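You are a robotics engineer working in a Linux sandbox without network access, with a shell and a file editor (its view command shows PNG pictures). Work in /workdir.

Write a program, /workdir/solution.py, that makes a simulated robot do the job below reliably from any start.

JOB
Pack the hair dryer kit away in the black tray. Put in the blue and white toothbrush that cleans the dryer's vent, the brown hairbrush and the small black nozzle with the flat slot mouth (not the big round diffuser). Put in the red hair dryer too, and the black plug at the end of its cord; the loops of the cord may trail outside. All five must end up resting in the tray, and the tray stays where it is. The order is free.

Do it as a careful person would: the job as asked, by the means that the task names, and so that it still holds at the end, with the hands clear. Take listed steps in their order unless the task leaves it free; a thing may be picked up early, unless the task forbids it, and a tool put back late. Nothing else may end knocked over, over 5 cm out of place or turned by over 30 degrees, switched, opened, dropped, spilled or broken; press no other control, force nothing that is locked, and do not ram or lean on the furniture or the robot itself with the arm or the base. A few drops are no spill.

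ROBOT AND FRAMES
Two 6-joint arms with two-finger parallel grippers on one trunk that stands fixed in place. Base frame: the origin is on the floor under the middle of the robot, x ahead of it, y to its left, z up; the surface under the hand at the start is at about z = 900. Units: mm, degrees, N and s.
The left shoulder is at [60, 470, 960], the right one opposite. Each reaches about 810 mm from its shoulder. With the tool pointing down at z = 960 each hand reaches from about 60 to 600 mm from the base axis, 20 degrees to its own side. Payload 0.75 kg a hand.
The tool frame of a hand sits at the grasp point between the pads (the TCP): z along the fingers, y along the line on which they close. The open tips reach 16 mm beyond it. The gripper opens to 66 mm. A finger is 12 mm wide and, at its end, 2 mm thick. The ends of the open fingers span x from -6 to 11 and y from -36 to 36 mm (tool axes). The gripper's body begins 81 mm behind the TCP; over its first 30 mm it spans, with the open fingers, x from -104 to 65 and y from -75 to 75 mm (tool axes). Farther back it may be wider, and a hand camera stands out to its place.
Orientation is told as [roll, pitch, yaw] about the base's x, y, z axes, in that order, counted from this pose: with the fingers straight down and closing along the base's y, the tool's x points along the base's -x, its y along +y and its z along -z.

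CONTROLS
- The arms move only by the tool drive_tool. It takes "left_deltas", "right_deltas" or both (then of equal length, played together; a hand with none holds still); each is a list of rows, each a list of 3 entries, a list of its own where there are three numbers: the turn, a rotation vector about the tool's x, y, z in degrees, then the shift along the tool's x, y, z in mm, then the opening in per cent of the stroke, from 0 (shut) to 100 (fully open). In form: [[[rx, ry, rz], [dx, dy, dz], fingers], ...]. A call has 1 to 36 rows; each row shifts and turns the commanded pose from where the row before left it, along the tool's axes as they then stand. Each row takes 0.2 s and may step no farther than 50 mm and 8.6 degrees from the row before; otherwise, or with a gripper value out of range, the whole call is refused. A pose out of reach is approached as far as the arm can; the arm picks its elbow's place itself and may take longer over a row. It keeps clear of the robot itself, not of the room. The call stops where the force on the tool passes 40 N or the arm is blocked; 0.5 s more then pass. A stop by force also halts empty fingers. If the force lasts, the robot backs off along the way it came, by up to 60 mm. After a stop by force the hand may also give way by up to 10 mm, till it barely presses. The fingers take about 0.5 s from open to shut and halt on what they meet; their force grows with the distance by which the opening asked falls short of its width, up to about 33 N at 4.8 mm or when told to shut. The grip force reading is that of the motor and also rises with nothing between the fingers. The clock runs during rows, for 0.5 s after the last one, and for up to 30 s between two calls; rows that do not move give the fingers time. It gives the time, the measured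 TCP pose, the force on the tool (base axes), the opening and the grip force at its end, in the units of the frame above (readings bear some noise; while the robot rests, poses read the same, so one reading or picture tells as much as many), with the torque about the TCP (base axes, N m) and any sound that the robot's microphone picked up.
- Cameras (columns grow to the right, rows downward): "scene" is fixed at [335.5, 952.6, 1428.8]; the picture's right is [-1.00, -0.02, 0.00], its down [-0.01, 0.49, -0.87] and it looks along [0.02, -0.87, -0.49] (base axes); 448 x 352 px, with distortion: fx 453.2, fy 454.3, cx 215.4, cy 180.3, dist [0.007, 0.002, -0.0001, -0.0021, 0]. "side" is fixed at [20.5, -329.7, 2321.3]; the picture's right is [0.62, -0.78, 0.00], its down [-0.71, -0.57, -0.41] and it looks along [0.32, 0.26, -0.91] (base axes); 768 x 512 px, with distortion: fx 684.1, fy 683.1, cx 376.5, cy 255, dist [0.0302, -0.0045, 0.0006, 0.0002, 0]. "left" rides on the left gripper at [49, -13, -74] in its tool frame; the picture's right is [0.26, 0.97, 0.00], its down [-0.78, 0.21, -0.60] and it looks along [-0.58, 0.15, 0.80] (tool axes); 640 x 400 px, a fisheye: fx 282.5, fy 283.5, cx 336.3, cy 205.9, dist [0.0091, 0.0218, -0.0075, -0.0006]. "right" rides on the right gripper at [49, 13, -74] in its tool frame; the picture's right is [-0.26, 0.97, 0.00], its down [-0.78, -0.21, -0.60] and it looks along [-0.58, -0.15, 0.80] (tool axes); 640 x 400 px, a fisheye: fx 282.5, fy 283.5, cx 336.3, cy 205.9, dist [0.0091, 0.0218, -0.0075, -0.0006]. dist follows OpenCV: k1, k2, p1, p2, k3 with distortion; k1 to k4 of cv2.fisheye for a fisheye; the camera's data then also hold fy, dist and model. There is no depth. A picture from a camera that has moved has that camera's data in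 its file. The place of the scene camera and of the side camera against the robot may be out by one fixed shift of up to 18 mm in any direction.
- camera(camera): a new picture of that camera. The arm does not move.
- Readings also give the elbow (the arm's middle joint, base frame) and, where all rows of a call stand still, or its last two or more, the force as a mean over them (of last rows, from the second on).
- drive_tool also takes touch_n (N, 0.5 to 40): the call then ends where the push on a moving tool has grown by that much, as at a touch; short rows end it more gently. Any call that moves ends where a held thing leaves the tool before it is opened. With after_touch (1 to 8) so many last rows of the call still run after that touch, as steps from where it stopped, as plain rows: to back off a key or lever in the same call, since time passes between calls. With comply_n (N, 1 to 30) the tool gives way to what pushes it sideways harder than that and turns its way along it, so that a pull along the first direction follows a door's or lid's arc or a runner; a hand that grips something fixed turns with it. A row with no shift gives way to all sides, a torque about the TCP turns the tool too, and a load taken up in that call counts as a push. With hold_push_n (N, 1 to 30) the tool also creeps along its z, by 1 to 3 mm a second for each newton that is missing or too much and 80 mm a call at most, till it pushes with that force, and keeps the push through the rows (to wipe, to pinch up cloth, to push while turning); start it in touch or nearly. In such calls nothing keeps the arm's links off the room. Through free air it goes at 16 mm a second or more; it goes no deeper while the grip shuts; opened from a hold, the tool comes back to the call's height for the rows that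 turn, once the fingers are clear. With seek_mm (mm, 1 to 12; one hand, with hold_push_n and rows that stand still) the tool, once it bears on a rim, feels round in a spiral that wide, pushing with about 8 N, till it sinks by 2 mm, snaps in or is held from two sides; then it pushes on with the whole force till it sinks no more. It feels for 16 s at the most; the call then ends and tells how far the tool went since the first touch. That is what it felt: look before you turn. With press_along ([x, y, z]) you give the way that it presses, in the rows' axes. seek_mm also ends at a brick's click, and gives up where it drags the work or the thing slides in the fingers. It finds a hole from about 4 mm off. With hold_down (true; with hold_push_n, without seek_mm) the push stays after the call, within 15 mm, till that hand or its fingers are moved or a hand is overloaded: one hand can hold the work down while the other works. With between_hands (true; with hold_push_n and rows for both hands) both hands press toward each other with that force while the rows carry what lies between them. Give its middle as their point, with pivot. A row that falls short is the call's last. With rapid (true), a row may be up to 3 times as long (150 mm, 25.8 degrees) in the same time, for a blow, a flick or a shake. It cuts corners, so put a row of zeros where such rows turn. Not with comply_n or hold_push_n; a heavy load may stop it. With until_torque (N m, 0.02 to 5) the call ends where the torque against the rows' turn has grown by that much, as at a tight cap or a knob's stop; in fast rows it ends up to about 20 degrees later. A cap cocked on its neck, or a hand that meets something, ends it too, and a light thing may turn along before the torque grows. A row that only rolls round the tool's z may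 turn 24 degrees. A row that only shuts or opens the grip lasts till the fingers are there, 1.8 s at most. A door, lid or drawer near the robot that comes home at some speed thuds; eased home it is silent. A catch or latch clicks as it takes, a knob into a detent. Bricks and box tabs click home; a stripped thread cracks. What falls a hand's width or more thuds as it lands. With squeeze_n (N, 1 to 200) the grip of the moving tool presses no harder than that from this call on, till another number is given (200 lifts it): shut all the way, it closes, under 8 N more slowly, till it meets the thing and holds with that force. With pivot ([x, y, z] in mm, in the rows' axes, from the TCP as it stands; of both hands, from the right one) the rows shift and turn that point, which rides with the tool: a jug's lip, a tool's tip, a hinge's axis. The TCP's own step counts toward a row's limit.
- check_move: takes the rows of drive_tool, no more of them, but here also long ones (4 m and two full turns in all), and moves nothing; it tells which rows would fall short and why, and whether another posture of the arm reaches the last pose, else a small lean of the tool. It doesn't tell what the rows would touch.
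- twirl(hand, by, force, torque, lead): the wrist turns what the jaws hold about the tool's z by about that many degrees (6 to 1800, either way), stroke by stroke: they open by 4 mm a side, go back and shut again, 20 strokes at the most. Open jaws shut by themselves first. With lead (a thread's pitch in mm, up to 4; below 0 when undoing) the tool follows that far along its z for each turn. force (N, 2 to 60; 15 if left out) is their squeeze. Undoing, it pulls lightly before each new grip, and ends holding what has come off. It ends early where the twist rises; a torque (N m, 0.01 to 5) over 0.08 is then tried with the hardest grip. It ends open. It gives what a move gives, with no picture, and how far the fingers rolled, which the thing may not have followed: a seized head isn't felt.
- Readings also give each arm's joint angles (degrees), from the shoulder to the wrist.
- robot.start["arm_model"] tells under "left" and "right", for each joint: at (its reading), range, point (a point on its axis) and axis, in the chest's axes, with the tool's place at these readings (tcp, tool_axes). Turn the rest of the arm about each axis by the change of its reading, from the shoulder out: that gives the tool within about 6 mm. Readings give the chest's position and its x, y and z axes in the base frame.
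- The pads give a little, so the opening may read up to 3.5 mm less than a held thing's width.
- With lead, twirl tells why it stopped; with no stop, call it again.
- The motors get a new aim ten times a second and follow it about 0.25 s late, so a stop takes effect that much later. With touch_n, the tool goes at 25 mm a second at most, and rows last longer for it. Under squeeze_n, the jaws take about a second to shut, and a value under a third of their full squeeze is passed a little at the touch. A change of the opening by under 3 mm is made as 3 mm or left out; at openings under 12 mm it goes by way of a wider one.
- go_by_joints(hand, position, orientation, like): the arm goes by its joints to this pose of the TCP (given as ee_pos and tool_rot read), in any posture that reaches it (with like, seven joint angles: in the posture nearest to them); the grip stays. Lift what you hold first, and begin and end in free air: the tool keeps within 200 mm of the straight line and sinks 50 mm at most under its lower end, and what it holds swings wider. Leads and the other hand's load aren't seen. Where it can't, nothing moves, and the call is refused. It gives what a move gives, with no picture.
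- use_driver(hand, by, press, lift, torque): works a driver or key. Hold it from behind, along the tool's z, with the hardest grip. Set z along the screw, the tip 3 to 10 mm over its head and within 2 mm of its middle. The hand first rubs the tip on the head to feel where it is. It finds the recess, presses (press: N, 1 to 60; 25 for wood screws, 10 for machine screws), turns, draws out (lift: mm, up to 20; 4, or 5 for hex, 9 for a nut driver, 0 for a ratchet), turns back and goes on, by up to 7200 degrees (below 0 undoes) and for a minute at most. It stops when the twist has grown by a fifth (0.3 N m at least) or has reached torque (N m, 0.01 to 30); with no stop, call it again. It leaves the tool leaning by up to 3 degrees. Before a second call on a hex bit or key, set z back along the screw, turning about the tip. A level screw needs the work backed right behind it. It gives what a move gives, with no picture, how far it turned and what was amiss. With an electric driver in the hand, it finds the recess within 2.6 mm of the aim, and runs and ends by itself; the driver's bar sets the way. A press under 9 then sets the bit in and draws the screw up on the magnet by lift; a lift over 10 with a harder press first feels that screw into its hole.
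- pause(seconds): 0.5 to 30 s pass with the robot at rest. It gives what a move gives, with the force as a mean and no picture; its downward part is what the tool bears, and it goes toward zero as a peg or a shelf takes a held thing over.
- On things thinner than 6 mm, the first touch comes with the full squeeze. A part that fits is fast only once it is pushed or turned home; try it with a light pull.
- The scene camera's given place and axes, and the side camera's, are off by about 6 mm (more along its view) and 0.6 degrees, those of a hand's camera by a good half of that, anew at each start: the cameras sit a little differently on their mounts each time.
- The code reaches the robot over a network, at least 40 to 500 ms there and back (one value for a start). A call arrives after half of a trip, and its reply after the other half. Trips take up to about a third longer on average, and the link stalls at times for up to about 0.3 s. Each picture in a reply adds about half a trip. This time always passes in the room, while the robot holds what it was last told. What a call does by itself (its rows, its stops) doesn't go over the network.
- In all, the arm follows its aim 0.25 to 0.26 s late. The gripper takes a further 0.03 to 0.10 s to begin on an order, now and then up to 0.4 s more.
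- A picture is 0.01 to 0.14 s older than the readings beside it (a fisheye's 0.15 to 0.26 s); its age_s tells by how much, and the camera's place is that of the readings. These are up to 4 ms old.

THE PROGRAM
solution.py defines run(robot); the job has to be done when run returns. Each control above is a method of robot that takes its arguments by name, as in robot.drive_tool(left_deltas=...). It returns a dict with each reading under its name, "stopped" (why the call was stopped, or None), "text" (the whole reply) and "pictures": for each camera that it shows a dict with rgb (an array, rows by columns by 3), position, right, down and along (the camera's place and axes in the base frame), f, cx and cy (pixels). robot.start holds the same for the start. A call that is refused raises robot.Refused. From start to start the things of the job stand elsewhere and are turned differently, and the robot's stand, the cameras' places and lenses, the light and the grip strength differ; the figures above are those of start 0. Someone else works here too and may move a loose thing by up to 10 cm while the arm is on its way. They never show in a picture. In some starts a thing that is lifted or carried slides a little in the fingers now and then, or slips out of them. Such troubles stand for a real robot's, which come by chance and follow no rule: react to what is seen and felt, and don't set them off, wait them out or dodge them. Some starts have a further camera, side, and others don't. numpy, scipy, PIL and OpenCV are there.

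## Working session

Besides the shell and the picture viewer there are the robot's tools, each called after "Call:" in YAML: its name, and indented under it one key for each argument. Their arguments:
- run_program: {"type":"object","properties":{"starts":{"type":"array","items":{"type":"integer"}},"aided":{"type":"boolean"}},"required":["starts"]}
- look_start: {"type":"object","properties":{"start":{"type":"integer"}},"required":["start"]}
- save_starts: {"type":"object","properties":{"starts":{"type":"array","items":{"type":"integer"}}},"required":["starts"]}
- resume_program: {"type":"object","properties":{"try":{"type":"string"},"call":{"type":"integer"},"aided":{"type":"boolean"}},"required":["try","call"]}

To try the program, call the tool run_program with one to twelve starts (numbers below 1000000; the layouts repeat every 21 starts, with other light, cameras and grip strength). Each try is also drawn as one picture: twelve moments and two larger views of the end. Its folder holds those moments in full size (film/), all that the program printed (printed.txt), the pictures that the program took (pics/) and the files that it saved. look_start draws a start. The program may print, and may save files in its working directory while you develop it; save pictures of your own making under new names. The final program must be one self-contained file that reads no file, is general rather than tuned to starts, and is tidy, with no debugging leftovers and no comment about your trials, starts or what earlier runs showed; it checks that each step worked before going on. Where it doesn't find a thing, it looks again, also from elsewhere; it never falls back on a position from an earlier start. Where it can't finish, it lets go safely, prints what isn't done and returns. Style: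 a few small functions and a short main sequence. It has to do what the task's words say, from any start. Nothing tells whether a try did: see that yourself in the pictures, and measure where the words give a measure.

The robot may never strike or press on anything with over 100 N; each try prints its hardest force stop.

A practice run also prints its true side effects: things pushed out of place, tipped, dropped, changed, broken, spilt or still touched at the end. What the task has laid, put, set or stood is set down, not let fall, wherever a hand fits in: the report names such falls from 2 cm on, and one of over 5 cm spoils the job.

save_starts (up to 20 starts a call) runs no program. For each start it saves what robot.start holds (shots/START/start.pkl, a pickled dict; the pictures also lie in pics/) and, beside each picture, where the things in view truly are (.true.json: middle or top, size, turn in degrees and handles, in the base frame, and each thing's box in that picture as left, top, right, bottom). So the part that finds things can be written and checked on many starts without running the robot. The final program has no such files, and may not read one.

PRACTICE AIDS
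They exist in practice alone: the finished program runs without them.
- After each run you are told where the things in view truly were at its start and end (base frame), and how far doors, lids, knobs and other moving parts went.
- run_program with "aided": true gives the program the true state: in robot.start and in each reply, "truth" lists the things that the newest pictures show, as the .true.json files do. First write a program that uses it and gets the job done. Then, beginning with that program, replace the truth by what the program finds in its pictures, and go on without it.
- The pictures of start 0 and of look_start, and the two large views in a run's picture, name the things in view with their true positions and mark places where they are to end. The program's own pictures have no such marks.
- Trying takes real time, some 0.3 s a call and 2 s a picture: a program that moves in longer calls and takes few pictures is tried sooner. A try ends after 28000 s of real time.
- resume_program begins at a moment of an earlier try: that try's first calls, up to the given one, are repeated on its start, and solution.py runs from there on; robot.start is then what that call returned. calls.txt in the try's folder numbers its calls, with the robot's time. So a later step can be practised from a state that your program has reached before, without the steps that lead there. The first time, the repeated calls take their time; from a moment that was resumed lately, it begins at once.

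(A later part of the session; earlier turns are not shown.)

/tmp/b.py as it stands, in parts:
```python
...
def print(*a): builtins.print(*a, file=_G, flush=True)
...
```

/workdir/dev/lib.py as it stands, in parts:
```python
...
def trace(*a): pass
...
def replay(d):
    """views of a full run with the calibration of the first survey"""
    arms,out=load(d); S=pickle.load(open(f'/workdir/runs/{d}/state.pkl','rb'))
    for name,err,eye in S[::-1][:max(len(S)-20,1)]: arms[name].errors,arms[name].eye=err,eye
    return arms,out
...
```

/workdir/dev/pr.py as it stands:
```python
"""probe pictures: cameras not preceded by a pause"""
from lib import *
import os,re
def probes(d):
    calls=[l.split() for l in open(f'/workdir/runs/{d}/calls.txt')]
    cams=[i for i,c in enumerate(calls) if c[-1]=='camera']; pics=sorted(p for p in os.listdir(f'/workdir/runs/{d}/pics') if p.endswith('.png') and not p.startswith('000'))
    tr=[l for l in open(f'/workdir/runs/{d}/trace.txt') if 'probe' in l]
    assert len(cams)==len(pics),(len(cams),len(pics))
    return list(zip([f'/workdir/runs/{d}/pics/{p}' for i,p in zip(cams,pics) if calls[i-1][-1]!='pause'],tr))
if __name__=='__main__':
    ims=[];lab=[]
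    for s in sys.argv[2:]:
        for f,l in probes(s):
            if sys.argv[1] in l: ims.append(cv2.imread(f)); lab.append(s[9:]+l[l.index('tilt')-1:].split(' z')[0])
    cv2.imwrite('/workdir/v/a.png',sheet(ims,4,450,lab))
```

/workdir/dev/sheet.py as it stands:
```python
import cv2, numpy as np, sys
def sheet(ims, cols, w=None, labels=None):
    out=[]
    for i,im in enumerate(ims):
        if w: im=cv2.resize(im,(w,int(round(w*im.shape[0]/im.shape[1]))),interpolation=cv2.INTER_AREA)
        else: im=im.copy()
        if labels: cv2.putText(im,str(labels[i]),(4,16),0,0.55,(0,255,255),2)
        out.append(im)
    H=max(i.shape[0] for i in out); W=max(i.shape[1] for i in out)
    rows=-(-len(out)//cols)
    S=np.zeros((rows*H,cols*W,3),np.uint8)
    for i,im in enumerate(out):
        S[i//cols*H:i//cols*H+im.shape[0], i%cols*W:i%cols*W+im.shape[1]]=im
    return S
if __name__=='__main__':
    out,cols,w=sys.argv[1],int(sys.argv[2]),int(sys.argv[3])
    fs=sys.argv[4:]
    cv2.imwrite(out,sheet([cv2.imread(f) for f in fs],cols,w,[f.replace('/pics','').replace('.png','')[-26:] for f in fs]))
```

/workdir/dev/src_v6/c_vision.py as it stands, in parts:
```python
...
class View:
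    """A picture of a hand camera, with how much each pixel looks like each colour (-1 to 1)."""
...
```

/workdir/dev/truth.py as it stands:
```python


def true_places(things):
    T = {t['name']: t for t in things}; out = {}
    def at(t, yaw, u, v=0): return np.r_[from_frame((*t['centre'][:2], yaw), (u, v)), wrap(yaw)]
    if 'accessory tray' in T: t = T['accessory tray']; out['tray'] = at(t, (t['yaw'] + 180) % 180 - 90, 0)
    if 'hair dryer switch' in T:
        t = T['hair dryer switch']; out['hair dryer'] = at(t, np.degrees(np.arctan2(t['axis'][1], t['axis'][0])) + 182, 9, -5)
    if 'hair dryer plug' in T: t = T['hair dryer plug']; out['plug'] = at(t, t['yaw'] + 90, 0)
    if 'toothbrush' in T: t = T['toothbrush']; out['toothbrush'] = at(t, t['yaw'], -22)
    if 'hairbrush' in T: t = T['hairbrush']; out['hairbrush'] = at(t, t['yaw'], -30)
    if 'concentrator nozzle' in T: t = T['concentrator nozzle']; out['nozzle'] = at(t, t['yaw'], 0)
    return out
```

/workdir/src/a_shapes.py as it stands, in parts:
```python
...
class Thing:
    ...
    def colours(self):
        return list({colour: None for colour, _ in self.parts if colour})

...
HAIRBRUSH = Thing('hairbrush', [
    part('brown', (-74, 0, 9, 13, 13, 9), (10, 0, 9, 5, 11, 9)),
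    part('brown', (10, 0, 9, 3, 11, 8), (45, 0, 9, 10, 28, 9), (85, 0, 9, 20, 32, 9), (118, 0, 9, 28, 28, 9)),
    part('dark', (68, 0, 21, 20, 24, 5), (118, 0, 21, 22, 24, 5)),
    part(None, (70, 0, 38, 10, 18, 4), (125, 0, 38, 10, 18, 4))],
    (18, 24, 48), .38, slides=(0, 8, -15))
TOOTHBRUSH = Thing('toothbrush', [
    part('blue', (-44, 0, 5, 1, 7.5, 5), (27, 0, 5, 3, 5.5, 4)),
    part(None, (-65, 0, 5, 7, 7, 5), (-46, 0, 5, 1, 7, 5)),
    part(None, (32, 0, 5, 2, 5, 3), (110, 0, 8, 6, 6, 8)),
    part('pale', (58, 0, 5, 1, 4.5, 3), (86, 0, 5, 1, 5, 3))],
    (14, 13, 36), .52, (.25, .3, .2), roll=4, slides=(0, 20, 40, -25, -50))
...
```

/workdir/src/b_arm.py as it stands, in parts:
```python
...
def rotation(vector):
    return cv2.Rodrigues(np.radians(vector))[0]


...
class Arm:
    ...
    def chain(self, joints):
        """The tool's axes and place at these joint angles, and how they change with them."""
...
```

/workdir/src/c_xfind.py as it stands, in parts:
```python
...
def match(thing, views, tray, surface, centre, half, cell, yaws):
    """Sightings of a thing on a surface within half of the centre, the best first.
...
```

```bash
cd /workdir; grep -h "probe\|width" runs/020_start188/trace.txt runs/020_start172/trace.txt; grep -H probe runs/020_*/trace.txt | grep -v "plug\|dryer\|nozzle" | sed 's/runs.020_//; s/.trace.txt//' ; cat dev/lib.py; cat runs/020_start188/trace.txt | grep -v "take\|look" | cut -c1-220 | head -120
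```

```text
   width 23.8
   probe plug tilt 93 z 947.0 lift 37.7 rest 909.3
   probe plug tilt 93 z 945.0 lift 35.7 rest 909.3
   width 35.2
   probe hair dryer tilt 98 z 958.0 lift 35.4 rest 922.6
   probe hair dryer tilt 98 z 955.0 lift 34.3 rest 920.7
   width 24.5
   probe hairbrush tilt 14 z 944.0 lift 35.7 rest 908.3
   probe hairbrush tilt 8 z 950.0 lift 36.1 rest 913.9
   width 24.2
   probe hairbrush tilt 4 z 958.0 lift 37.1 rest 920.9
   probe hairbrush tilt 4 z 956.0 lift 35.8 rest 920.2
   width 7.2
   probe toothbrush tilt 96 z 949.0 lift 43.4 rest 905.6
   probe toothbrush tilt 97 z 944.0 lift 38.1 rest 905.9
   width 46.5
   probe nozzle tilt 0 z 963.0 lift 35.6 rest 927.4
   probe nozzle tilt 0 z 962.0 lift 34.9 rest 927.1
   width 23.3
   probe plug tilt 93 z 945.0 lift 36.5 rest 908.5
   probe plug tilt 93 z 944.0 lift 35.3 rest 908.7
   width 36.5
   probe hair dryer tilt 100 z 955.0 lift 33.0 rest 922.0
   probe hair dryer tilt 104 z 955.0 lift 36.1 rest 918.9
   width 26.2
   probe hairbrush tilt 3 z 956.0 lift 35.7 rest 920.3
   probe hairbrush tilt 3 z 955.0 lift 36.6 rest 918.4
   width 33.4
   probe hair dryer tilt 98 z 959.0 lift 28.1 rest 930.9
   probe hair dryer tilt 98 z 970.0 lift 38.9 rest 931.1
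   width 13.3
   probe toothbrush tilt 19 z 935.0 lift 40.9 rest 894.1
   probe toothbrush tilt 14 z 936.0 lift 38.0 rest 898.0
   width 45.8
   probe nozzle tilt 1 z 966.0 lift 37.5 rest 928.5
   probe nozzle tilt 0 z 963.0 lift 35.7 rest 927.3
start159:   probe hairbrush tilt 3 z 957.0 lift 36.6 rest 920.4
start159:   probe hairbrush tilt 3 z 952.0 lift 33.5 rest 918.5
start159:   probe toothbrush tilt 0 z 947.0 lift 38.5 rest 908.5
start159:   probe toothbrush tilt 1 z 948.0 lift 40.0 rest 908.0
start168:   probe hairbrush tilt 3 z 957.0 lift 36.8 rest 920.2
start168:   probe hairbrush tilt 4 z 958.0 lift 35.5 rest 922.5
start168:   probe toothbrush tilt 2 z 947.0 lift 38.0 rest 909.0
start168:   probe toothbrush tilt 2 z 949.0 lift 39.3 rest 909.7
start169:   probe hairbrush tilt 5 z 954.0 lift 35.1 rest 918.9
start169:   probe hairbrush tilt 7 z 953.0 lift 35.0 rest 918.0
start169:   probe toothbrush tilt 0 z 946.0 lift 37.6 rest 908.4
start169:   probe toothbrush tilt 4 z 948.0 lift 38.8 rest 909.2
start171:   probe hairbrush tilt 2 z 956.0 lift 36.1 rest 919.9
start171:   probe hairbrush tilt 2 z 958.0 lift 36.2 rest 921.8
start171:   probe toothbrush tilt 3 z 939.0 lift 30.2 rest 908.8
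start171:   probe toothbrush tilt 2 z 947.0 lift 38.4 rest 908.6
start172:   probe hairbrush tilt 3 z 956.0 lift 35.7 rest 920.3
start172:   probe hairbrush tilt 3 z 955.0 lift 36.6 rest 918.4
start172:   probe toothbrush tilt 19 z 935.0 lift 40.9 rest 894.1
start172:   probe toothbrush tilt 14 z 936.0 lift 38.0 rest 898.0
start174:   probe hairbrush tilt 2 z 955.0 lift 34.7 rest 920.3
start174:   probe hairbrush tilt 2 z 955.0 lift 35.8 rest 919.2
start174:   probe toothbrush tilt 8 z 945.0 lift 36.0 rest 909.0
start174:   probe toothbrush tilt 8 z 945.0 lift 37.2 rest 907.8
start176:   probe hairbrush tilt 1 z 954.0 lift 32.4 rest 921.6
start176:   probe hairbrush tilt 2 z 956.0 lift 36.0 rest 920.0
start176:   probe toothbrush tilt 13 z 947.0 lift 35.9 rest 911.1
start176:   probe toothbrush tilt 13 z 946.0 lift 36.6 rest 909.4
start178:   probe hairbrush tilt 4 z 956.0 lift 36.0 rest 920.0
start178:   probe hairbrush tilt 3 z 955.0 lift 36.2 rest 918.8
start178:   probe toothbrush tilt 1 z 947.0 lift 38.3 rest 908.7
start178:   probe toothbrush tilt 1 z 950.0 lift 42.5 rest 907.5
start179:   probe hairbrush tilt 1 z 956.0 lift 36.0 rest 920.0
start179:   probe hairbrush tilt 2 z 956.0 lift 34.9 rest 921.1
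start179:   probe toothbrush tilt 174 z 968.0 lift 62.1 rest 905.9
start179:   probe toothbrush tilt 175 z 968.0 lift 63.6 rest 904.4
start180:   probe hairbrush tilt 3 z 955.0 lift 34.7 rest 920.3
start180:   probe hairbrush tilt 3 z 953.0 lift 35.3 rest 917.7
start180:   probe toothbrush tilt 5 z 947.0 lift 37.5 rest 909.5
start180:   probe toothbrush tilt 5 z 947.0 lift 38.7 rest 908.3
start183:   probe hairbrush tilt 3 z 954.0 lift 34.6 rest 919.4
start183:   probe hairbrush tilt 2 z 956.0 lift 36.3 rest 919.7
start183:   probe toothbrush tilt 3 z 948.0 lift 38.5 rest 909.5
start183:   probe toothbrush tilt 3 z 948.0 lift 38.0 rest 910.0
start188:   probe hairbrush tilt 14 z 944.0 lift 35.7 rest 908.3
start188:   probe hairbrush tilt 8 z 950.0 lift 36.1 rest 913.9
start188:   probe hairbrush tilt 4 z 958.0 lift 37.1 rest 920.9
start188:   probe hairbrush tilt 4 z 956.0 lift 35.8 rest 920.2
start188:   probe toothbrush tilt 96 z 949.0 lift 43.4 rest 905.6
start188:   probe toothbrush tilt 97 z 944.0 lift 38.1 rest 905.9
import sys,glob,json,pickle,time; sys.path.insert(0,'/workdir/dev')
for _f in sorted(glob.glob('/workdir/src/[a-f]_*.py'))+['/workdir/dev/truth.py']: exec(compile(open(_f).read(),_f,'exec'))
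from sheet import sheet
def trace(*a): pass
def truth(t): return ''
np.set_printoptions(linewidth=200,suppress=True,precision=1)
def save(fn,rgb): cv2.imwrite(fn,np.ascontiguousarray(rgb[...,::-1]))
class Fake:
    def __init__(s,start): s.start=start
def shot(s):
    d=pickle.load(open(f'/workdir/shots/{s}/start.pkl','rb')); th=[]
    for f in glob.glob(f'/workdir/shots/{s}/pics/*.true.json'): th+=json.load(open(f))['things']
    P=true_places(th)
    if 'hair dryer' not in P or 'plug' not in P:
        c=np.array([t for t in th if t['name']=='hair dryer'][0]['centre'][:2]); P['hair dryer']=np.r_[c+[22.5,21.4],-57.5]; P['plug']=np.r_[c+[-227,296],180]
    return d,P
def load(d):
    """views of a run: (view, truth places at that time)"""
    L=pickle.load(open(f'/workdir/runs/{d}/log.pkl','rb')); st=L[0][-1]; arms={n:Arm(Fake(st),n) for n in('left','right')}
    s=int(d.split('start')[1]); P=dict(shot(s%21)[1]); out=[]
    for e in L[1:]:
        r=e[-1]
        if 'left_ee_pos' in r:
            for a in arms.values(): a.read(r)
        if 'truth' in r and r.get('pictures'): P.update(true_places(r['truth']))
        for c,p in r.get('pictures',{}).items():
            if c in arms: out.append((View(arms[c],p),dict(P)))
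    return arms,out
ERR=np.array([1.,.6,.6,3,3,3,.35,.35,.35])
def dif(p,q,th): 
    d=np.r_[to_frame(q,p[:2]),wrap(p[2]-q[2])]
    if th is NOZZLE: d[2]=wrap(2*d[2])/2
    return d
def draw(v,th,place,surface,im=None,col=(0,255,0)):
    im=v.picture['rgb'].copy() if im is None else im
    for c,pts in th.parts:
        u=v.pixels(from_frame(place,pts)+[0,0,surface]); cv2.polylines(im,[np.int32(cv2.convexHull(np.float32(u))*16)],True,col if c else (255,255,0),1,cv2.LINE_AA,4)
    return im
def replay(d):
    """views of a full run with the calibration of the first survey"""
    arms,out=load(d); S=pickle.load(open(f'/workdir/runs/{d}/state.pkl','rb'))
    for name,err,eye in S[::-1][:max(len(S)-20,1)]: arms[name].errors,arms[name].eye=err,eye
    return arms,out
def probe(*a): pass
survey [448.8 133.4  -0.2] 2537 TRUE [448. 129.  -1.] [-0.4  0.5 -0.2 -0.8  1.4 -0.4  0.  -0.1  0.1] [ 56.1 -12.1 -78. ] [ 1.   0.4 -0.2 -1.4 -1.5  0.5 -0.2 -0.3  0.4] [ 50.   12.8 -74.6]
   note hair dryer [ 632. -305.  -62.] TRUE [ 620. -311.  -59.] | 0.61 [ 632. -305.  -62.] 0.45 [ 624. -312.  -54.] 0.42 [ 651. -436.  124.]
   note hairbrush [433. 500. -40.] TRUE [441. 494. -39.] | 0.68 [433. 500. -40.] 0.68 [434. 500. -40.] 0.31 [578. 380. 142.]
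   note toothbrush [567. 317. 162.] TRUE [561. 314. 161.] | 0.85 [567. 317. 162.] 0.84 [566. 318. 162.] 0.81 [312. -11.  -6.]
   note nozzle [292. 348. -60.] TRUE [294. 344. -60.] | 0.89 [292. 348. -60.] 0.89 [292. 348. -60.] 0.89 [292. 348. -60.]
   note plug [ 382.  -36. -176.] TRUE [ 376.  -40. -178.] | 0.87 [ 382.  -36. -176.] 0.87 [ 382.  -36. -176.] 0.85 [ 381.  -36. -176.]
PLAN plug right 13.0 grasp [  0.   18.3 180.   20.    4. ] goal [328.5  53.8 189.8] [-120.   -80.   189.8]
   note plug [ 380.  -36. -176.] TRUE [ 376.  -40. -178.] | 0.75 [ 380.  -36. -176.] 0.75 [ 380.  -36. -176.] 0.29 [454.   3.   6.]
   note plug [ 379.  -37. -178.] TRUE [ 376.  -40. -178.] | 0.77 [ 379.  -37. -178.] 0.77 [ 379.  -37. -178.] 0.58 [322. -40.   4.]
   width 23.8
   height 37.1 2
   bring [379.1 -37.6 933.7] [ 0.8 -0.4 -5.4 -0.3 -0.2 -0.6] 23.8
   bring [379.1 -37.6 955.8] [ 0.1  0.4  0.6  0.2  0.  -0. ] 23.8
   probe plug tilt 93 z 947.0 lift 37.7 rest 909.3
   bring [354.    8.1 955.8] [-2.2 -0.3  4.1  0.1  0.2  0.4] 23.8
   bring [328.5  53.8 955.8] [ 1.7  0.2 -1.3 -0.1 -0.1 -0.2] 23.8
   probe plug tilt 93 z 945.0 lift 35.7 rest 909.3
   bring [328.5  53.8 943.7] [  -0.    -0.1   -4.4 -360.1   -0.    -0.2] 23.8
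   bring [328.5  53.8 933.7] [  -0.5    0.    -0.7 -359.9    0.    -0. ] 23.8
   bring [328.5  53.8 927.7] [   0.3   -0.3    2.8 -359.9    0.1    0.1] 23.8
   bring [328.5  53.8 923.7] [  -0.2    0.9    3.  -360.     0.1    0.2] 23.8
   tray [448.8 133.6  -0.3] 975 TRUE [448. 129.  -1.]
   note plug [ 331.   48. -176.] TRUE [ 327.   46. -176.] | 0.45 [ 331.   48. -176.] 0.44 [ 331.   48. -176.] 0.22 [270.  28.  88.]
PLAN hair dryer right 24.0 grasp [ 0. 30.  0. 40. 16.] goal [428.6  93.7  59.7] [-20.  -40.   59.7]
   note hair dryer [ 632. -309.  -62.] TRUE [ 620. -311.  -59.] | 0.60 [ 632. -310.  -62.] 0.60 [ 632. -309.  -62.] 0.35 [ 613. -363.    4.]
   note hair dryer [ 631. -304.  -56.] TRUE [ 620. -311.  -59.] | 0.45 [ 631. -304.  -56.] 0.45 [ 631. -303.  -54.] 0.29 [ 722. -368. -116.]
   width 35.2
   height 36.0 2
   bring [ 632.3 -304.8  944.5] [ -2.5  -1.5 -11.7  -1.   -0.7  -1. ] 35.2
   bring [ 632.3 -304.8  965.5] [-0.2 -1.6 -0.6 -0.3 -0.  -0.4] 35.2
   probe hair dryer tilt 98 z 958.0 lift 35.4 rest 922.6
   bring [ 634.2 -263.2  965.5] [-0.6  2.1 -1.9  0.2  0.3 -0.2] 35.2
   bring [ 631.2 -219.2  965.5] [-0.5 -0.7 -1.   0.2  0.1 -0.2] 35.2
   bring [ 622.8 -173.8  965.5] [0.  0.1 6.3 0.  0.3 0.4] 35.2
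   bring [ 609.  -128.3  965.5] [ 0.4 -0.7  3.4  0.1  0.1 -0.1] 35.2
   bring [589.7 -83.5 965.5] [-0.9  0.6 -1.3  0.1  0.  -0.1] 35.2
   bring [565.3 -40.7 965.5] [ 0.7 -0.5 -0.9 -0.1  0.1 -0.3] 35.2
   bring [536.2  -0.8 965.5] [-0.4 -1.1  0.1  0.1 -0.2 -0.3] 35.2
   bring [503.2  35.4 965.5] [ 0.1 -0.5 -1.6 -0.1 -0.2 -0.4] 35.2
   bring [467.   67.  965.5] [ 0.6 -0.1  1.   0.1  0.3 -0.5] 35.2
   bring [428.6  93.7 965.5] [ 0.  -0.4 -1.7  0.3  0.1 -0.1] 35.2
   probe hair dryer tilt 98 z 955.0 lift 34.3 rest 920.7
   bring [428.6  93.7 954.5] [-0.8  1.1 -0.5  0.1 -0.1 -0.1] 35.2
   bring [428.6  93.7 944.5] [ 0.1  0.6  2.3 -0.2  0.1  0.1] 35.2
   bring [428.6  93.7 938.5] [-0.1  0.3  0.4  0.   0.1  0.3] 35.2
   bring [428.6  93.7 934.5] [-0.2  0.9  2.8  0.3  0.5 -0.1] 35.2
   tray [448.8 132.8  -0.5] 876 TRUE [448. 129.  -1.]
   note hair dryer [432.  99.  54.] TRUE [431.  89.  57.] | 0.49 [432.  99.  54.] 0.48 [432. 100.  54.] 0.34 [ 534.  169. -120.]
   note plug [ 310.   67. -168.] TRUE [ 306.   64. -169.] | 0.62 [ 310.   67. -168.] 0.22 [431. 117. -64.] 0.22 [270.  26.  90.]
PLAN hairbrush left 13.6 grasp [ 0.  22.1  0.  -5.  -8. ] goal [469.7 222.6 349.5] [ 20.   90.  349.5]
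   note hairbrush [432. 503. -38.] TRUE [441. 494. -39.] | 0.79 [432. 503. -38.] 0.79 [432. 503. -38.] 0.29 [407. 523. 142.]
   note hairbrush [432. 502. -38.] TRUE [441. 494. -39.] | 0.82 [432. 502. -38.] 0.82 [432. 502. -38.] 0.29 [408. 522. 142.]
   width 24.5
   height 36.0 2
   bring [432.1 501.2 937.1] [ 0.3 -1.4 -3.3  0.  -0.2 -0.2] 24.5
   bring [432.1 501.2 958.1] [-0.7  1.4 -0.3  0.3  0.1 -0.1] 24.5
   probe hairbrush tilt 14 z 944.0 lift 35.7 rest 908.3
   bring [441.  431.2 958.1] [ 0.8 -0.1  4.2 -0.2  0.   0.7] 24.5
   bring [450.3 361.4 958.1] [ 0.7  3.4 -0.1  0.4  0.1  0.2] 24.5
   bring [459.8 291.8 958.1] [-1.6  1.1 -0.6  0.4 -0.4  0.4] 24.5
   bring [469.7 222.6 958.1] [-1.8 -2.5  0.1 -0.9  0.2 -0.2] 24.5
   probe hairbrush tilt 8 z 950.0 lift 36.1 rest 913.9
   bring [469.7 222.6 947.1] [  -0.2   -1.4    0.1 -360.1   -0.1   -0.1] 24.5
   bring [469.7 222.6 937.1] [   0.7   -0.6    3.9 -360.1    0.3   -0.4] 24.5
   bring [469.7 222.6 931.1] [   1.1   -0.1    7.5 -359.9    1.    -0.1] 24.5
   bring [469.7 222.6 927.1] [   1.9    0.1   11.4 -360.     1.3   -0.3] 24.5
   tray [462.3  98.   -1. ] 167 TRUE [450.  71. -13.]
   note hair dryer [ 517.  112. -114.] TRUE [425.  36.  45.] | 0.50 [ 517.  112. -114.] 0.40 [403.  54.  28.] 0.14 [ 349.   31. -172.]
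   note hairbrush [482. 221.  -4.] TRUE [480. 220.  -5.] | 0.69 [482. 221.  -4.] 0.69 [480. 221.  -3.] 0.61 [482. 223.  -4.]
   note plug 0 TRUE [ 294.   43. -177.] | 0.32 [263.  27.  74.] 0.31 [262.  23.  68.] 0.24 [405.  32.  60.]
survey [452.   74.7 -12.7] 2178 TRUE [450.  71. -13.] [-0.5  0.4 -0.2 -0.7  1.3 -0.6 -0.  -0.1  0.1] [ 55.7 -12.4 -77.4] [ 0.9  0.4 -0.2 -1.5 -1.5  0.8 -0.2 -0.3  0.4] [ 49.8  12.7 -74.5]
   note plug [ 297.   44. -176.] TRUE [ 294.   43. -177.] | 0.51 [ 297.   44. -176.] 0.33 [ 240. -471.   96.] 0.33 [ 240. -471.   96.]
PLAN hairbrush left 48.4 grasp [  8.   11.4 180.    0.    0. ] aside -10
   note hairbrush [473. 222.  -6.] TRUE [480. 220.  -5.] | 0.49 [473. 222.  -6.] 0.49 [474. 222.  -6.] 0.28 [ 524.  245. -126.]
   note hairbrush [472. 222.  -6.] TRUE [480. 220.  -5.] | 0.44 [472. 222.  -6.] 0.44 [472. 222.  -6.] 0.24 [ 438.  221. -178.]
   push 45 [ 1.1 -1.2  6.   0.1 -0.7  0.2]
   push 30 [-2.6 -0.3  0.5 -0.5  0.  -0. ]
   push 18 [ 0.5  0.2 -1.1  0.1  0.2 -0.2]
   push 10 [ 0.5  0.2  0.4  0.1 -0.  -0.1]
   push 4 [-0.5  0.6  0.4  0.2  0.2  0.1]
   push 0 [ 0.2  0.2  0.6 -0.1  0.   0.2]
   push [ 3.  28.4 -2.1 -0.3  0.1  0.1] [ 3.1 29.8]
   tray [452.3  74.8 -12.3] 861 TRUE [450.  71. -13.]
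   note hair dryer [431.  30.  48.] TRUE [425.  36.  45.] | 0.61 [431.  30.  48.] 0.33 [ 530.  106. -130.] 0.32 [ 512.  119. -124.]
   note hairbrush [481. 267.  -6.] TRUE [486. 264.  -7.] | 0.72 [481. 267.  -6.] 0.37 [365. 226. -24.] 0.27 [492. 266. 154.]
   note plug [ 298.   44. -176.] TRUE [ 294.   43. -177.] | 0.42 [ 298.   44. -176.] 0.42 [ 298.   44. -176.] 0.25 [388.   7.  56.]
PLAN hairbrush left 10.6 grasp [ 8.  22.5  0.   5.  -8. ] goal [479.2 150.8 337.7] [ 10.   80.  337.7]
   note hairbrush [480. 269.  -6.] TRUE [486. 264.  -7.] | 0.81 [480. 269.  -6.] 0.81 [480. 269.  -6.] 0.31 [454. 272. 172.]
   note hairbrush [479. 269.  -6.] TRUE [486. 264.  -7.] | 0.79 [479. 269.  -6.] 0.79 [479. 269.  -6.] 0.32 [450. 272. 174.]
   width 24.2
   height 36.0 2
   bring [486.3 267.9 936.8] [-0.5 -0.3 -4.  -0.  -0.7  0.1] 24.2
   bring [486.3 267.9 957.8] [ 0.7  0.6  1.1  0.2  0.2 -0.1] 24.2
   probe hairbrush tilt 4 z 958.0 lift 37.1 rest 920.9
   bring [486.6 207.5 957.8] [-0.2 -0.1  2.5  0.   0.3  0.2] 24.2
   bring [486.6 147.8 957.8] [ 0.4  0.9 -0.2  0.1 -0.4 -0. ] 24.2
   probe hairbrush tilt 4 z 956.0 lift 35.8 rest 920.2
   bring [486.6 147.8 946.8] [   0.6   -0.5   -1.7 -360.1    0.    -0.1] 24.2
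   bring [486.6 147.8 936.8] [   0.2    0.9   -2.2 -359.9    0.2    0.1] 24.2
   bring [486.6 147.8 930.8] [  -0.7    0.4    2.4 -360.    -0.     0.1] 24.2
   bring [486.6 147.8 926.8] [  -0.2   -1.1    0.4 -360.1   -0.1    0.2] 24.2
   tray [452.2  75.3 -12.4] 845 TRUE [450.  71. -13.]
   note hair dryer [426.  35.  46.] TRUE [425.  36.  45.] | 0.41 [426.  35.  46.] 0.41 [426.  34.  46.] 0.27 [ 526.  100. -142.]
   note hairbrush [484. 145. -18.] TRUE [489. 138. -19.] | 0.84 [484. 145. -18.] 0.84 [484. 145. -18.] 0.47 [382. 235. -38.]
   note plug [ 298.   43. -178.] TRUE [ 294.   43. -177.] | 0.40 [ 298.   43. -178.] 0.39 [ 299.   43. -178.] 0.27 [388.  10.  56.]
PLAN toothbrush left 27.0 grasp [  0.  14. 180.   0.   0.] goal [370.7 123.8 117.6] [-90.   30.  117.6]
   note toothbrush 0 TRUE [635. 189. 166.] | 0.39 [468. 237. -18.] 0.37 [618. 418.  62.] 0.36 [ 608.  223. -176.]
TROUBLE the toothbrush is not where it was
survey [451.1  75.7 -12.5] 2496 TRUE [450.  71. -13.] [-0.4  0.4 -0.3 -0.8  1.5 -0.5  0.  -0.1  0.1] [ 55.8 -12.3 -77.2] [ 1.   0.4 -0.2 -1.5 -1.5  0.8 -0.2 -0.3  0.4] [ 49.8  12.6 -74.4]
   note toothbrush [649. 190. 168.] TRUE [635. 189. 166.] | 0.74 [649. 190. 168.] 0.73 [648. 190. 168.] 0.72 [340. -54.  44.]
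PLAN toothbrush left 64.5 grasp [-50.   17.3 180.   40.    0. ] goal [366.6 156.  287.5] [-100.    60.   287.5]
   note toothbrush [644. 191. 166.] TRUE [635. 189. 166.] | 0.56 [644. 191. 166.] 0.56 [644. 191. 166.] 0.56 [577. 198. -16.]
   note toothbrush [652. 188. 164.] TRUE [635. 189. 166.] | 0.59 [652. 188. 164.] 0.58 [652. 188. 164.] 0.50 [663. 185. -18.]
   width 7.2
   height 38.4 3
   bring [700.8 176.9 932. ] [-1.3  1.7 -4.8  0.4 -0.3  0.1] 7.2
   bring [700.8 176.9 955.3] [ 0.9 -0.6  5.1  0.1  0.4 -0.2] 7.2
   probe toothbrush tilt 96 z 949.0 lift 43.4 rest 905.6
   bring [616.2 195.3 955.3] [ 0.  -0.4 -0.7 -0.2  0.1 -0.3] 7.2
   bring [531.6 213.7 955.3] [ 1.3 -0.5  4.2 -0.   0.4  0.1] 7.2
```

```bash
cd /workdir/dev; python pr.py hairbrush 020_start188 020_start159 020_start168 020_start169 020_start171 020_start172 020_start174 020_start176
```

```text
(no output)
```

View /workdir/v/a.png

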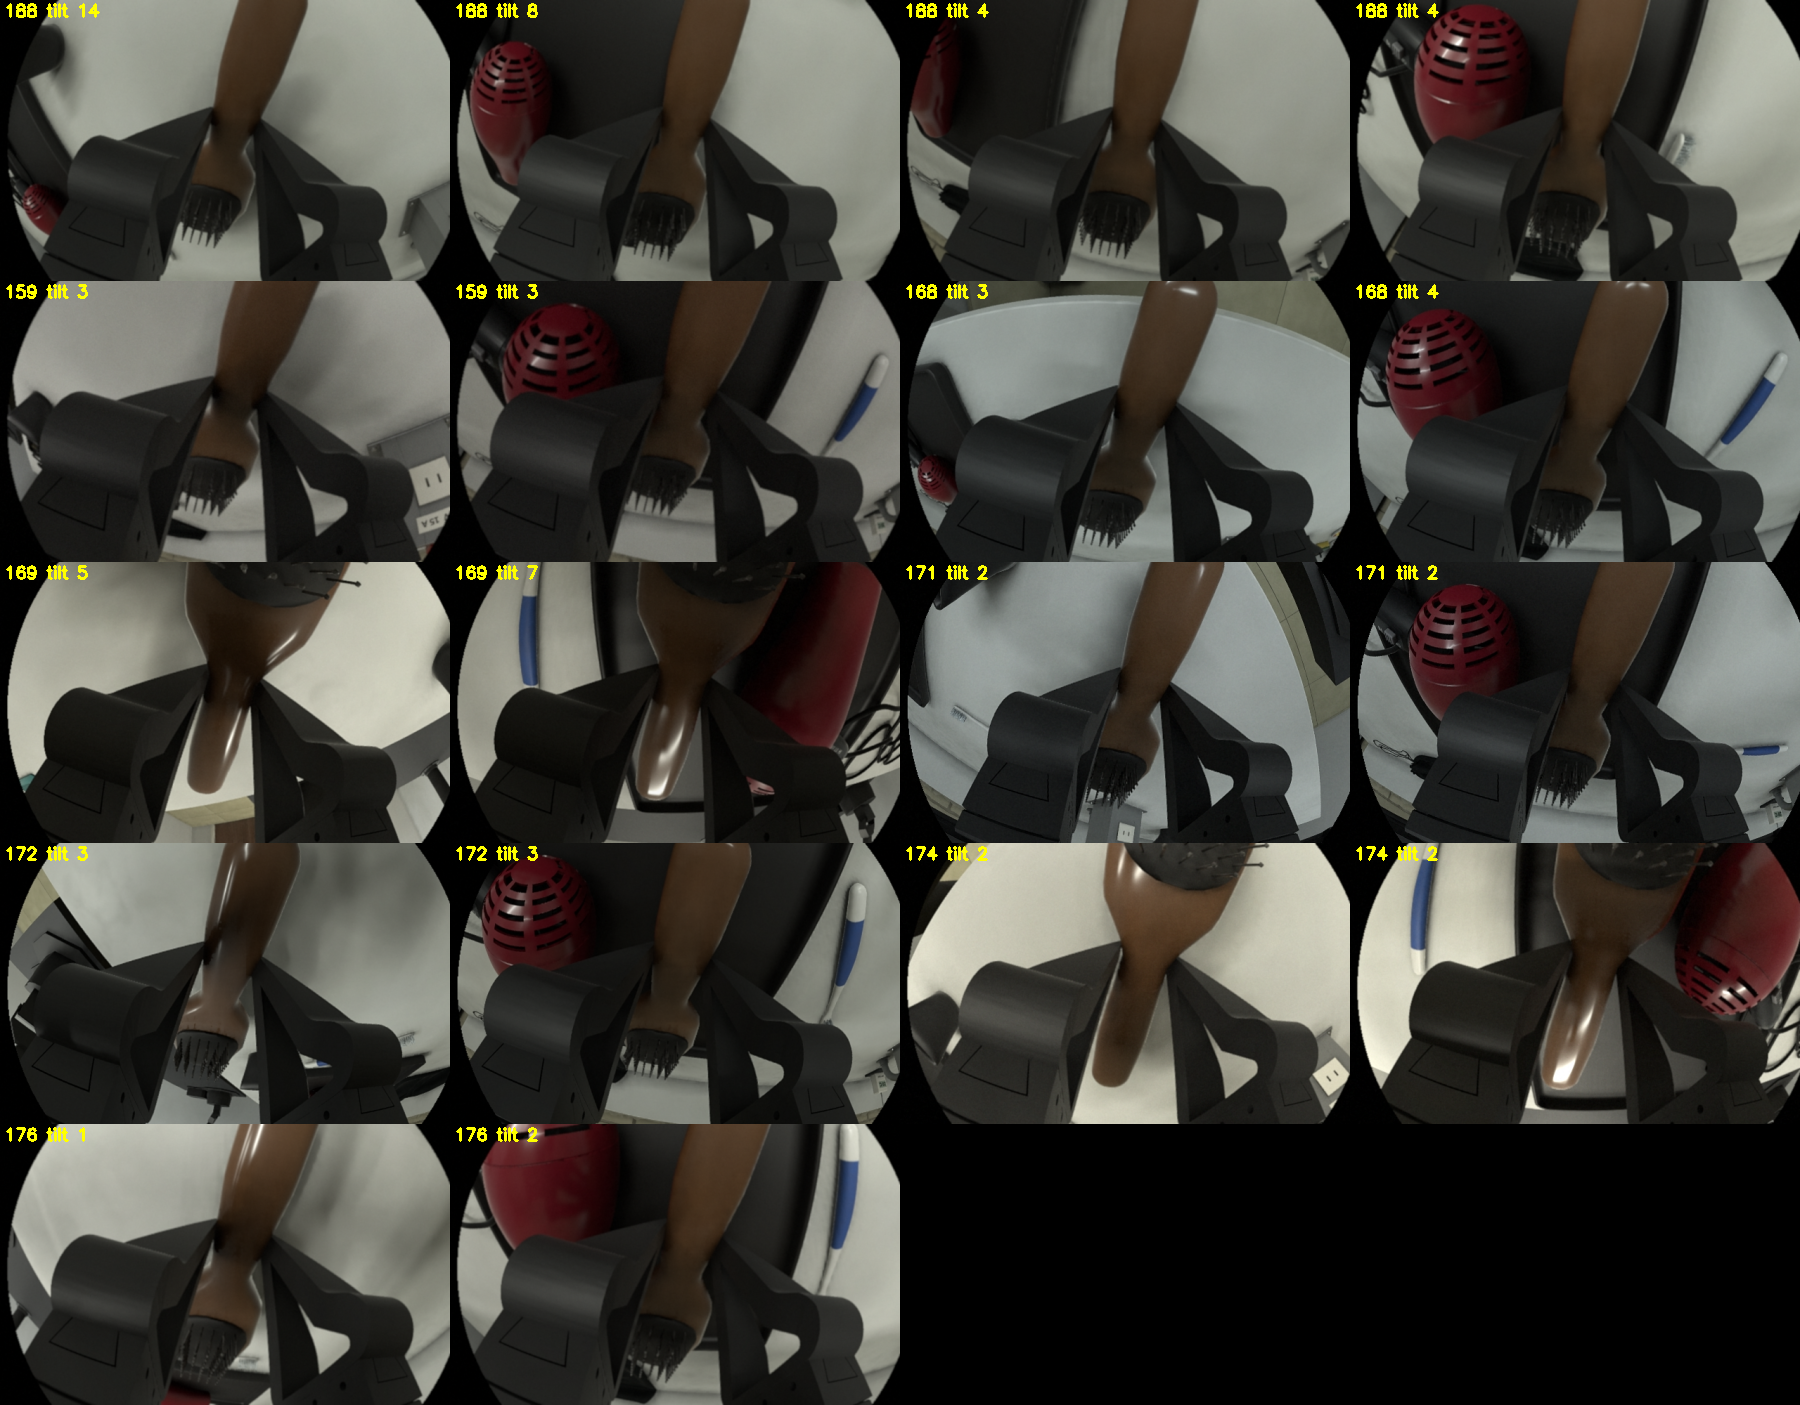

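```bash
cd /workdir/dev; cat > w1.py <<'EOF'
from lib import *
from pr import probes
import re
STRIP = np.stack(np.broadcast_arrays(np.arange(-110., 40), np.arange(-9., 10, 3)[:, None], 0), -1)
def along(view, thing, lean):
    axes, tcp, _ = view.arm.chain(view.joints + view.arm.errors[:6])
    pixels = view.pixels(tcp + (STRIP @ rotation((0, lean, 0)) + (0, 0, 3)) @ axes.T)
    return cv2.remap(view.colours[thing.colours[0]], np.float32(pixels), None, cv2.INTER_LINEAR, borderValue=-1).max(0)
def swing(thing, lean, before, now):
    was = along(before, thing, lean)
    errs=[(np.abs(along(now, thing, lean + t) - was).mean(), t) for t in range(-36, 37)]
    return min(errs), np.array(errs)[:,0]
if __name__=='__main__':
  ims=[];lab=[]
  for d in sorted(x.split('/')[-1] for x in glob.glob('/workdir/runs/020_*')):
    arms,out=replay(d); P=dict((l,f) for f,l in probes(d)); cur=None; pair=[]
    for l in open(f'/workdir/runs/{d}/trace.txt'):
        if l.startswith('PLAN'):
            m=re.match(r'PLAN (.*) (left|right) .* grasp \[([^\]]*)\]',l); name,arm,grasp=m[1],m[2],np.array(m[3].split(),float); pair=[]
        if 'probe' in l and 'brush' in l:
            f=[f for f,x in probes(d) if x==l][0 if not pair else -1]
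            v0=[v for v,_ in out if v.arm.name==arm][0]; arms[arm].joints=v0.joints
            pair.append((View(arms[arm],dict(v0.picture,rgb=cv2.imread(f)[...,::-1].copy())),int(l.split()[3])))
            if len(pair)==2:
                th=HAIRBRUSH if name=='hairbrush' else TOOTHBRUSH
                (e,t),errs=swing(th,grasp[3],pair[0][0],pair[1][0])
                print(d,name,arm,grasp,'true',pair[0][1],pair[1][1],'est',t,'err %.3f at0 %.3f at±6 %.3f %.3f'%(e,errs[36],errs[30],errs[42]))
                for v,tt in pair:
                    im=np.uint8((v.colours[th.colours[0]][...,None]+1)*60+v.picture['rgb']*.5)
                    axes, tcp, _ = v.arm.chain(v.joints + v.arm.errors[:6])
                    for p in v.pixels(tcp + (STRIP @ rotation((0, grasp[3], 0)) + (0, 0, 3)) @ axes.T)[[0,-1],::10].reshape(-1,2): cv2.circle(im,tuple(map(int,p)),1,(0,255,0),-1)
                    ims.append(im[:,170:510,::-1]); lab.append(f'{d[9:]} {tt} {t}')
  cv2.imwrite('/workdir/v/a.png',sheet(ims[:32],8,240,lab)); cv2.imwrite('/workdir/v/b.png',sheet(ims[32:],8,240,lab[32:]))
EOF
OMP_NUM_THREADS=1 python w1.py
```

```text
020_start159 hairbrush left [ 0.  22.1  0.  15.  -4. ] true 3 3 est -3 err 0.063 at0 0.068 at±6 0.077 0.078
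020_start159 toothbrush left [  0.  14. 180.   0.   0.] true 0 1 est 1 err 0.004 at0 0.006 at±6 0.090 0.050
020_start168 hairbrush left [-15.   20.7   0.    5.   -4. ] true 3 4 est 0 err 0.074 at0 0.074 at±6 0.164 0.132
020_start168 toothbrush left [ 0. 14.  0.  0.  0.] true 2 2 est 0 err 0.002 at0 0.002 at±6 0.032 0.022
020_start169 hairbrush left [  8.   19.8 180.    0.    4. ] true 5 7 est 3 err 0.117 at0 0.176 at±6 0.302 0.164
020_start169 toothbrush left [ 0.  15.7  0.  10.   0. ] true 0 4 est -5 err 0.001 at0 0.007 at±6 0.003 0.021
020_start171 hairbrush left [ 0.  21.5  0.  10.  -4. ] true 2 2 est -1 err 0.077 at0 0.077 at±6 0.107 0.111
020_start171 toothbrush left [ 0. 14.  0.  0.  0.] true 3 2 est 0 err 0.000 at0 0.000 at±6 0.032 0.024
020_start172 hairbrush left [-15.   22.1   0.   15.   -4. ] true 3 3 est -2 err 0.093 at0 0.100 at±6 0.113 0.133
020_start172 toothbrush left [ 0.  16.8  0.  20.   0. ] true 19 14 est -31 err 0.054 at0 0.062 at±6 0.062 0.063
020_start174 hairbrush left [  8.   18.8 180.  -10.    0. ] true 2 2 est -28 err 0.062 at0 0.289 at±6 0.251 0.344
020_start174 toothbrush left [ 0. 14.  0.  0.  0.] true 8 8 est 1 err 0.011 at0 0.013 at±6 0.042 0.030
020_start176 hairbrush left [ 0.  20.7  0.   5.  -4. ] true 1 2 est -2 err 0.141 at0 0.155 at±6 0.184 0.188
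020_start176 toothbrush left [20.  15.7  0.  10.   0. ] true 13 13 est 34 err 0.000 at0 0.000 at±6 0.002 0.001
020_start178 hairbrush left [  8.   22.5 180.    5.   -8. ] true 4 3 est 3 err 0.157 at0 0.167 at±6 0.256 0.160
020_start178 toothbrush left [  0.   17.4 180.   30.    0. ] true 1 1 est 0 err 0.047 at0 0.047 at±6 0.069 0.065
020_start179 hairbrush left [  8.   20.3 180.   -5.   -4. ] true 1 2 est 17 err 0.326 at0 0.387 at±6 0.415 0.350
020_start179 toothbrush left [40.  17.1  0.  25.   0. ] true 174 175 est -33 err 0.000 at0 0.000 at±6 0.012 0.013
020_start180 hairbrush left [ 0.  21.5  0.  10.  -4. ] true 3 3 est -2 err 0.062 at0 0.069 at±6 0.092 0.096
020_start180 toothbrush left [ 0. 14.  0.  0.  0.] true 5 5 est 0 err 0.001 at0 0.001 at±6 0.032 0.023
020_start183 hairbrush left [ 8.  21.5  0.  10.  -4. ] true 3 2 est -1 err 0.009 at0 0.014 at±6 0.053 0.038
020_start183 toothbrush left [-25.   15.7   0.   10.    0. ] true 3 3 est 0 err 0.005 at0 0.005 at±6 0.040 0.028
020_start188 hairbrush left [ 0.  22.1  0.  -5.  -8. ] true 14 8 est 5 err 0.079 at0 0.142 at±6 0.254 0.088
020_start188 hairbrush left [ 8.  22.5  0.   5.  -8. ] true 4 4 est 1 err 0.081 at0 0.081 at±6 0.136 0.113
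020_start188 toothbrush left [-50.   17.3 180.   40.    0. ] true 96 97 est -20 err 0.003 at0 0.014 at±6 0.010 0.019
```

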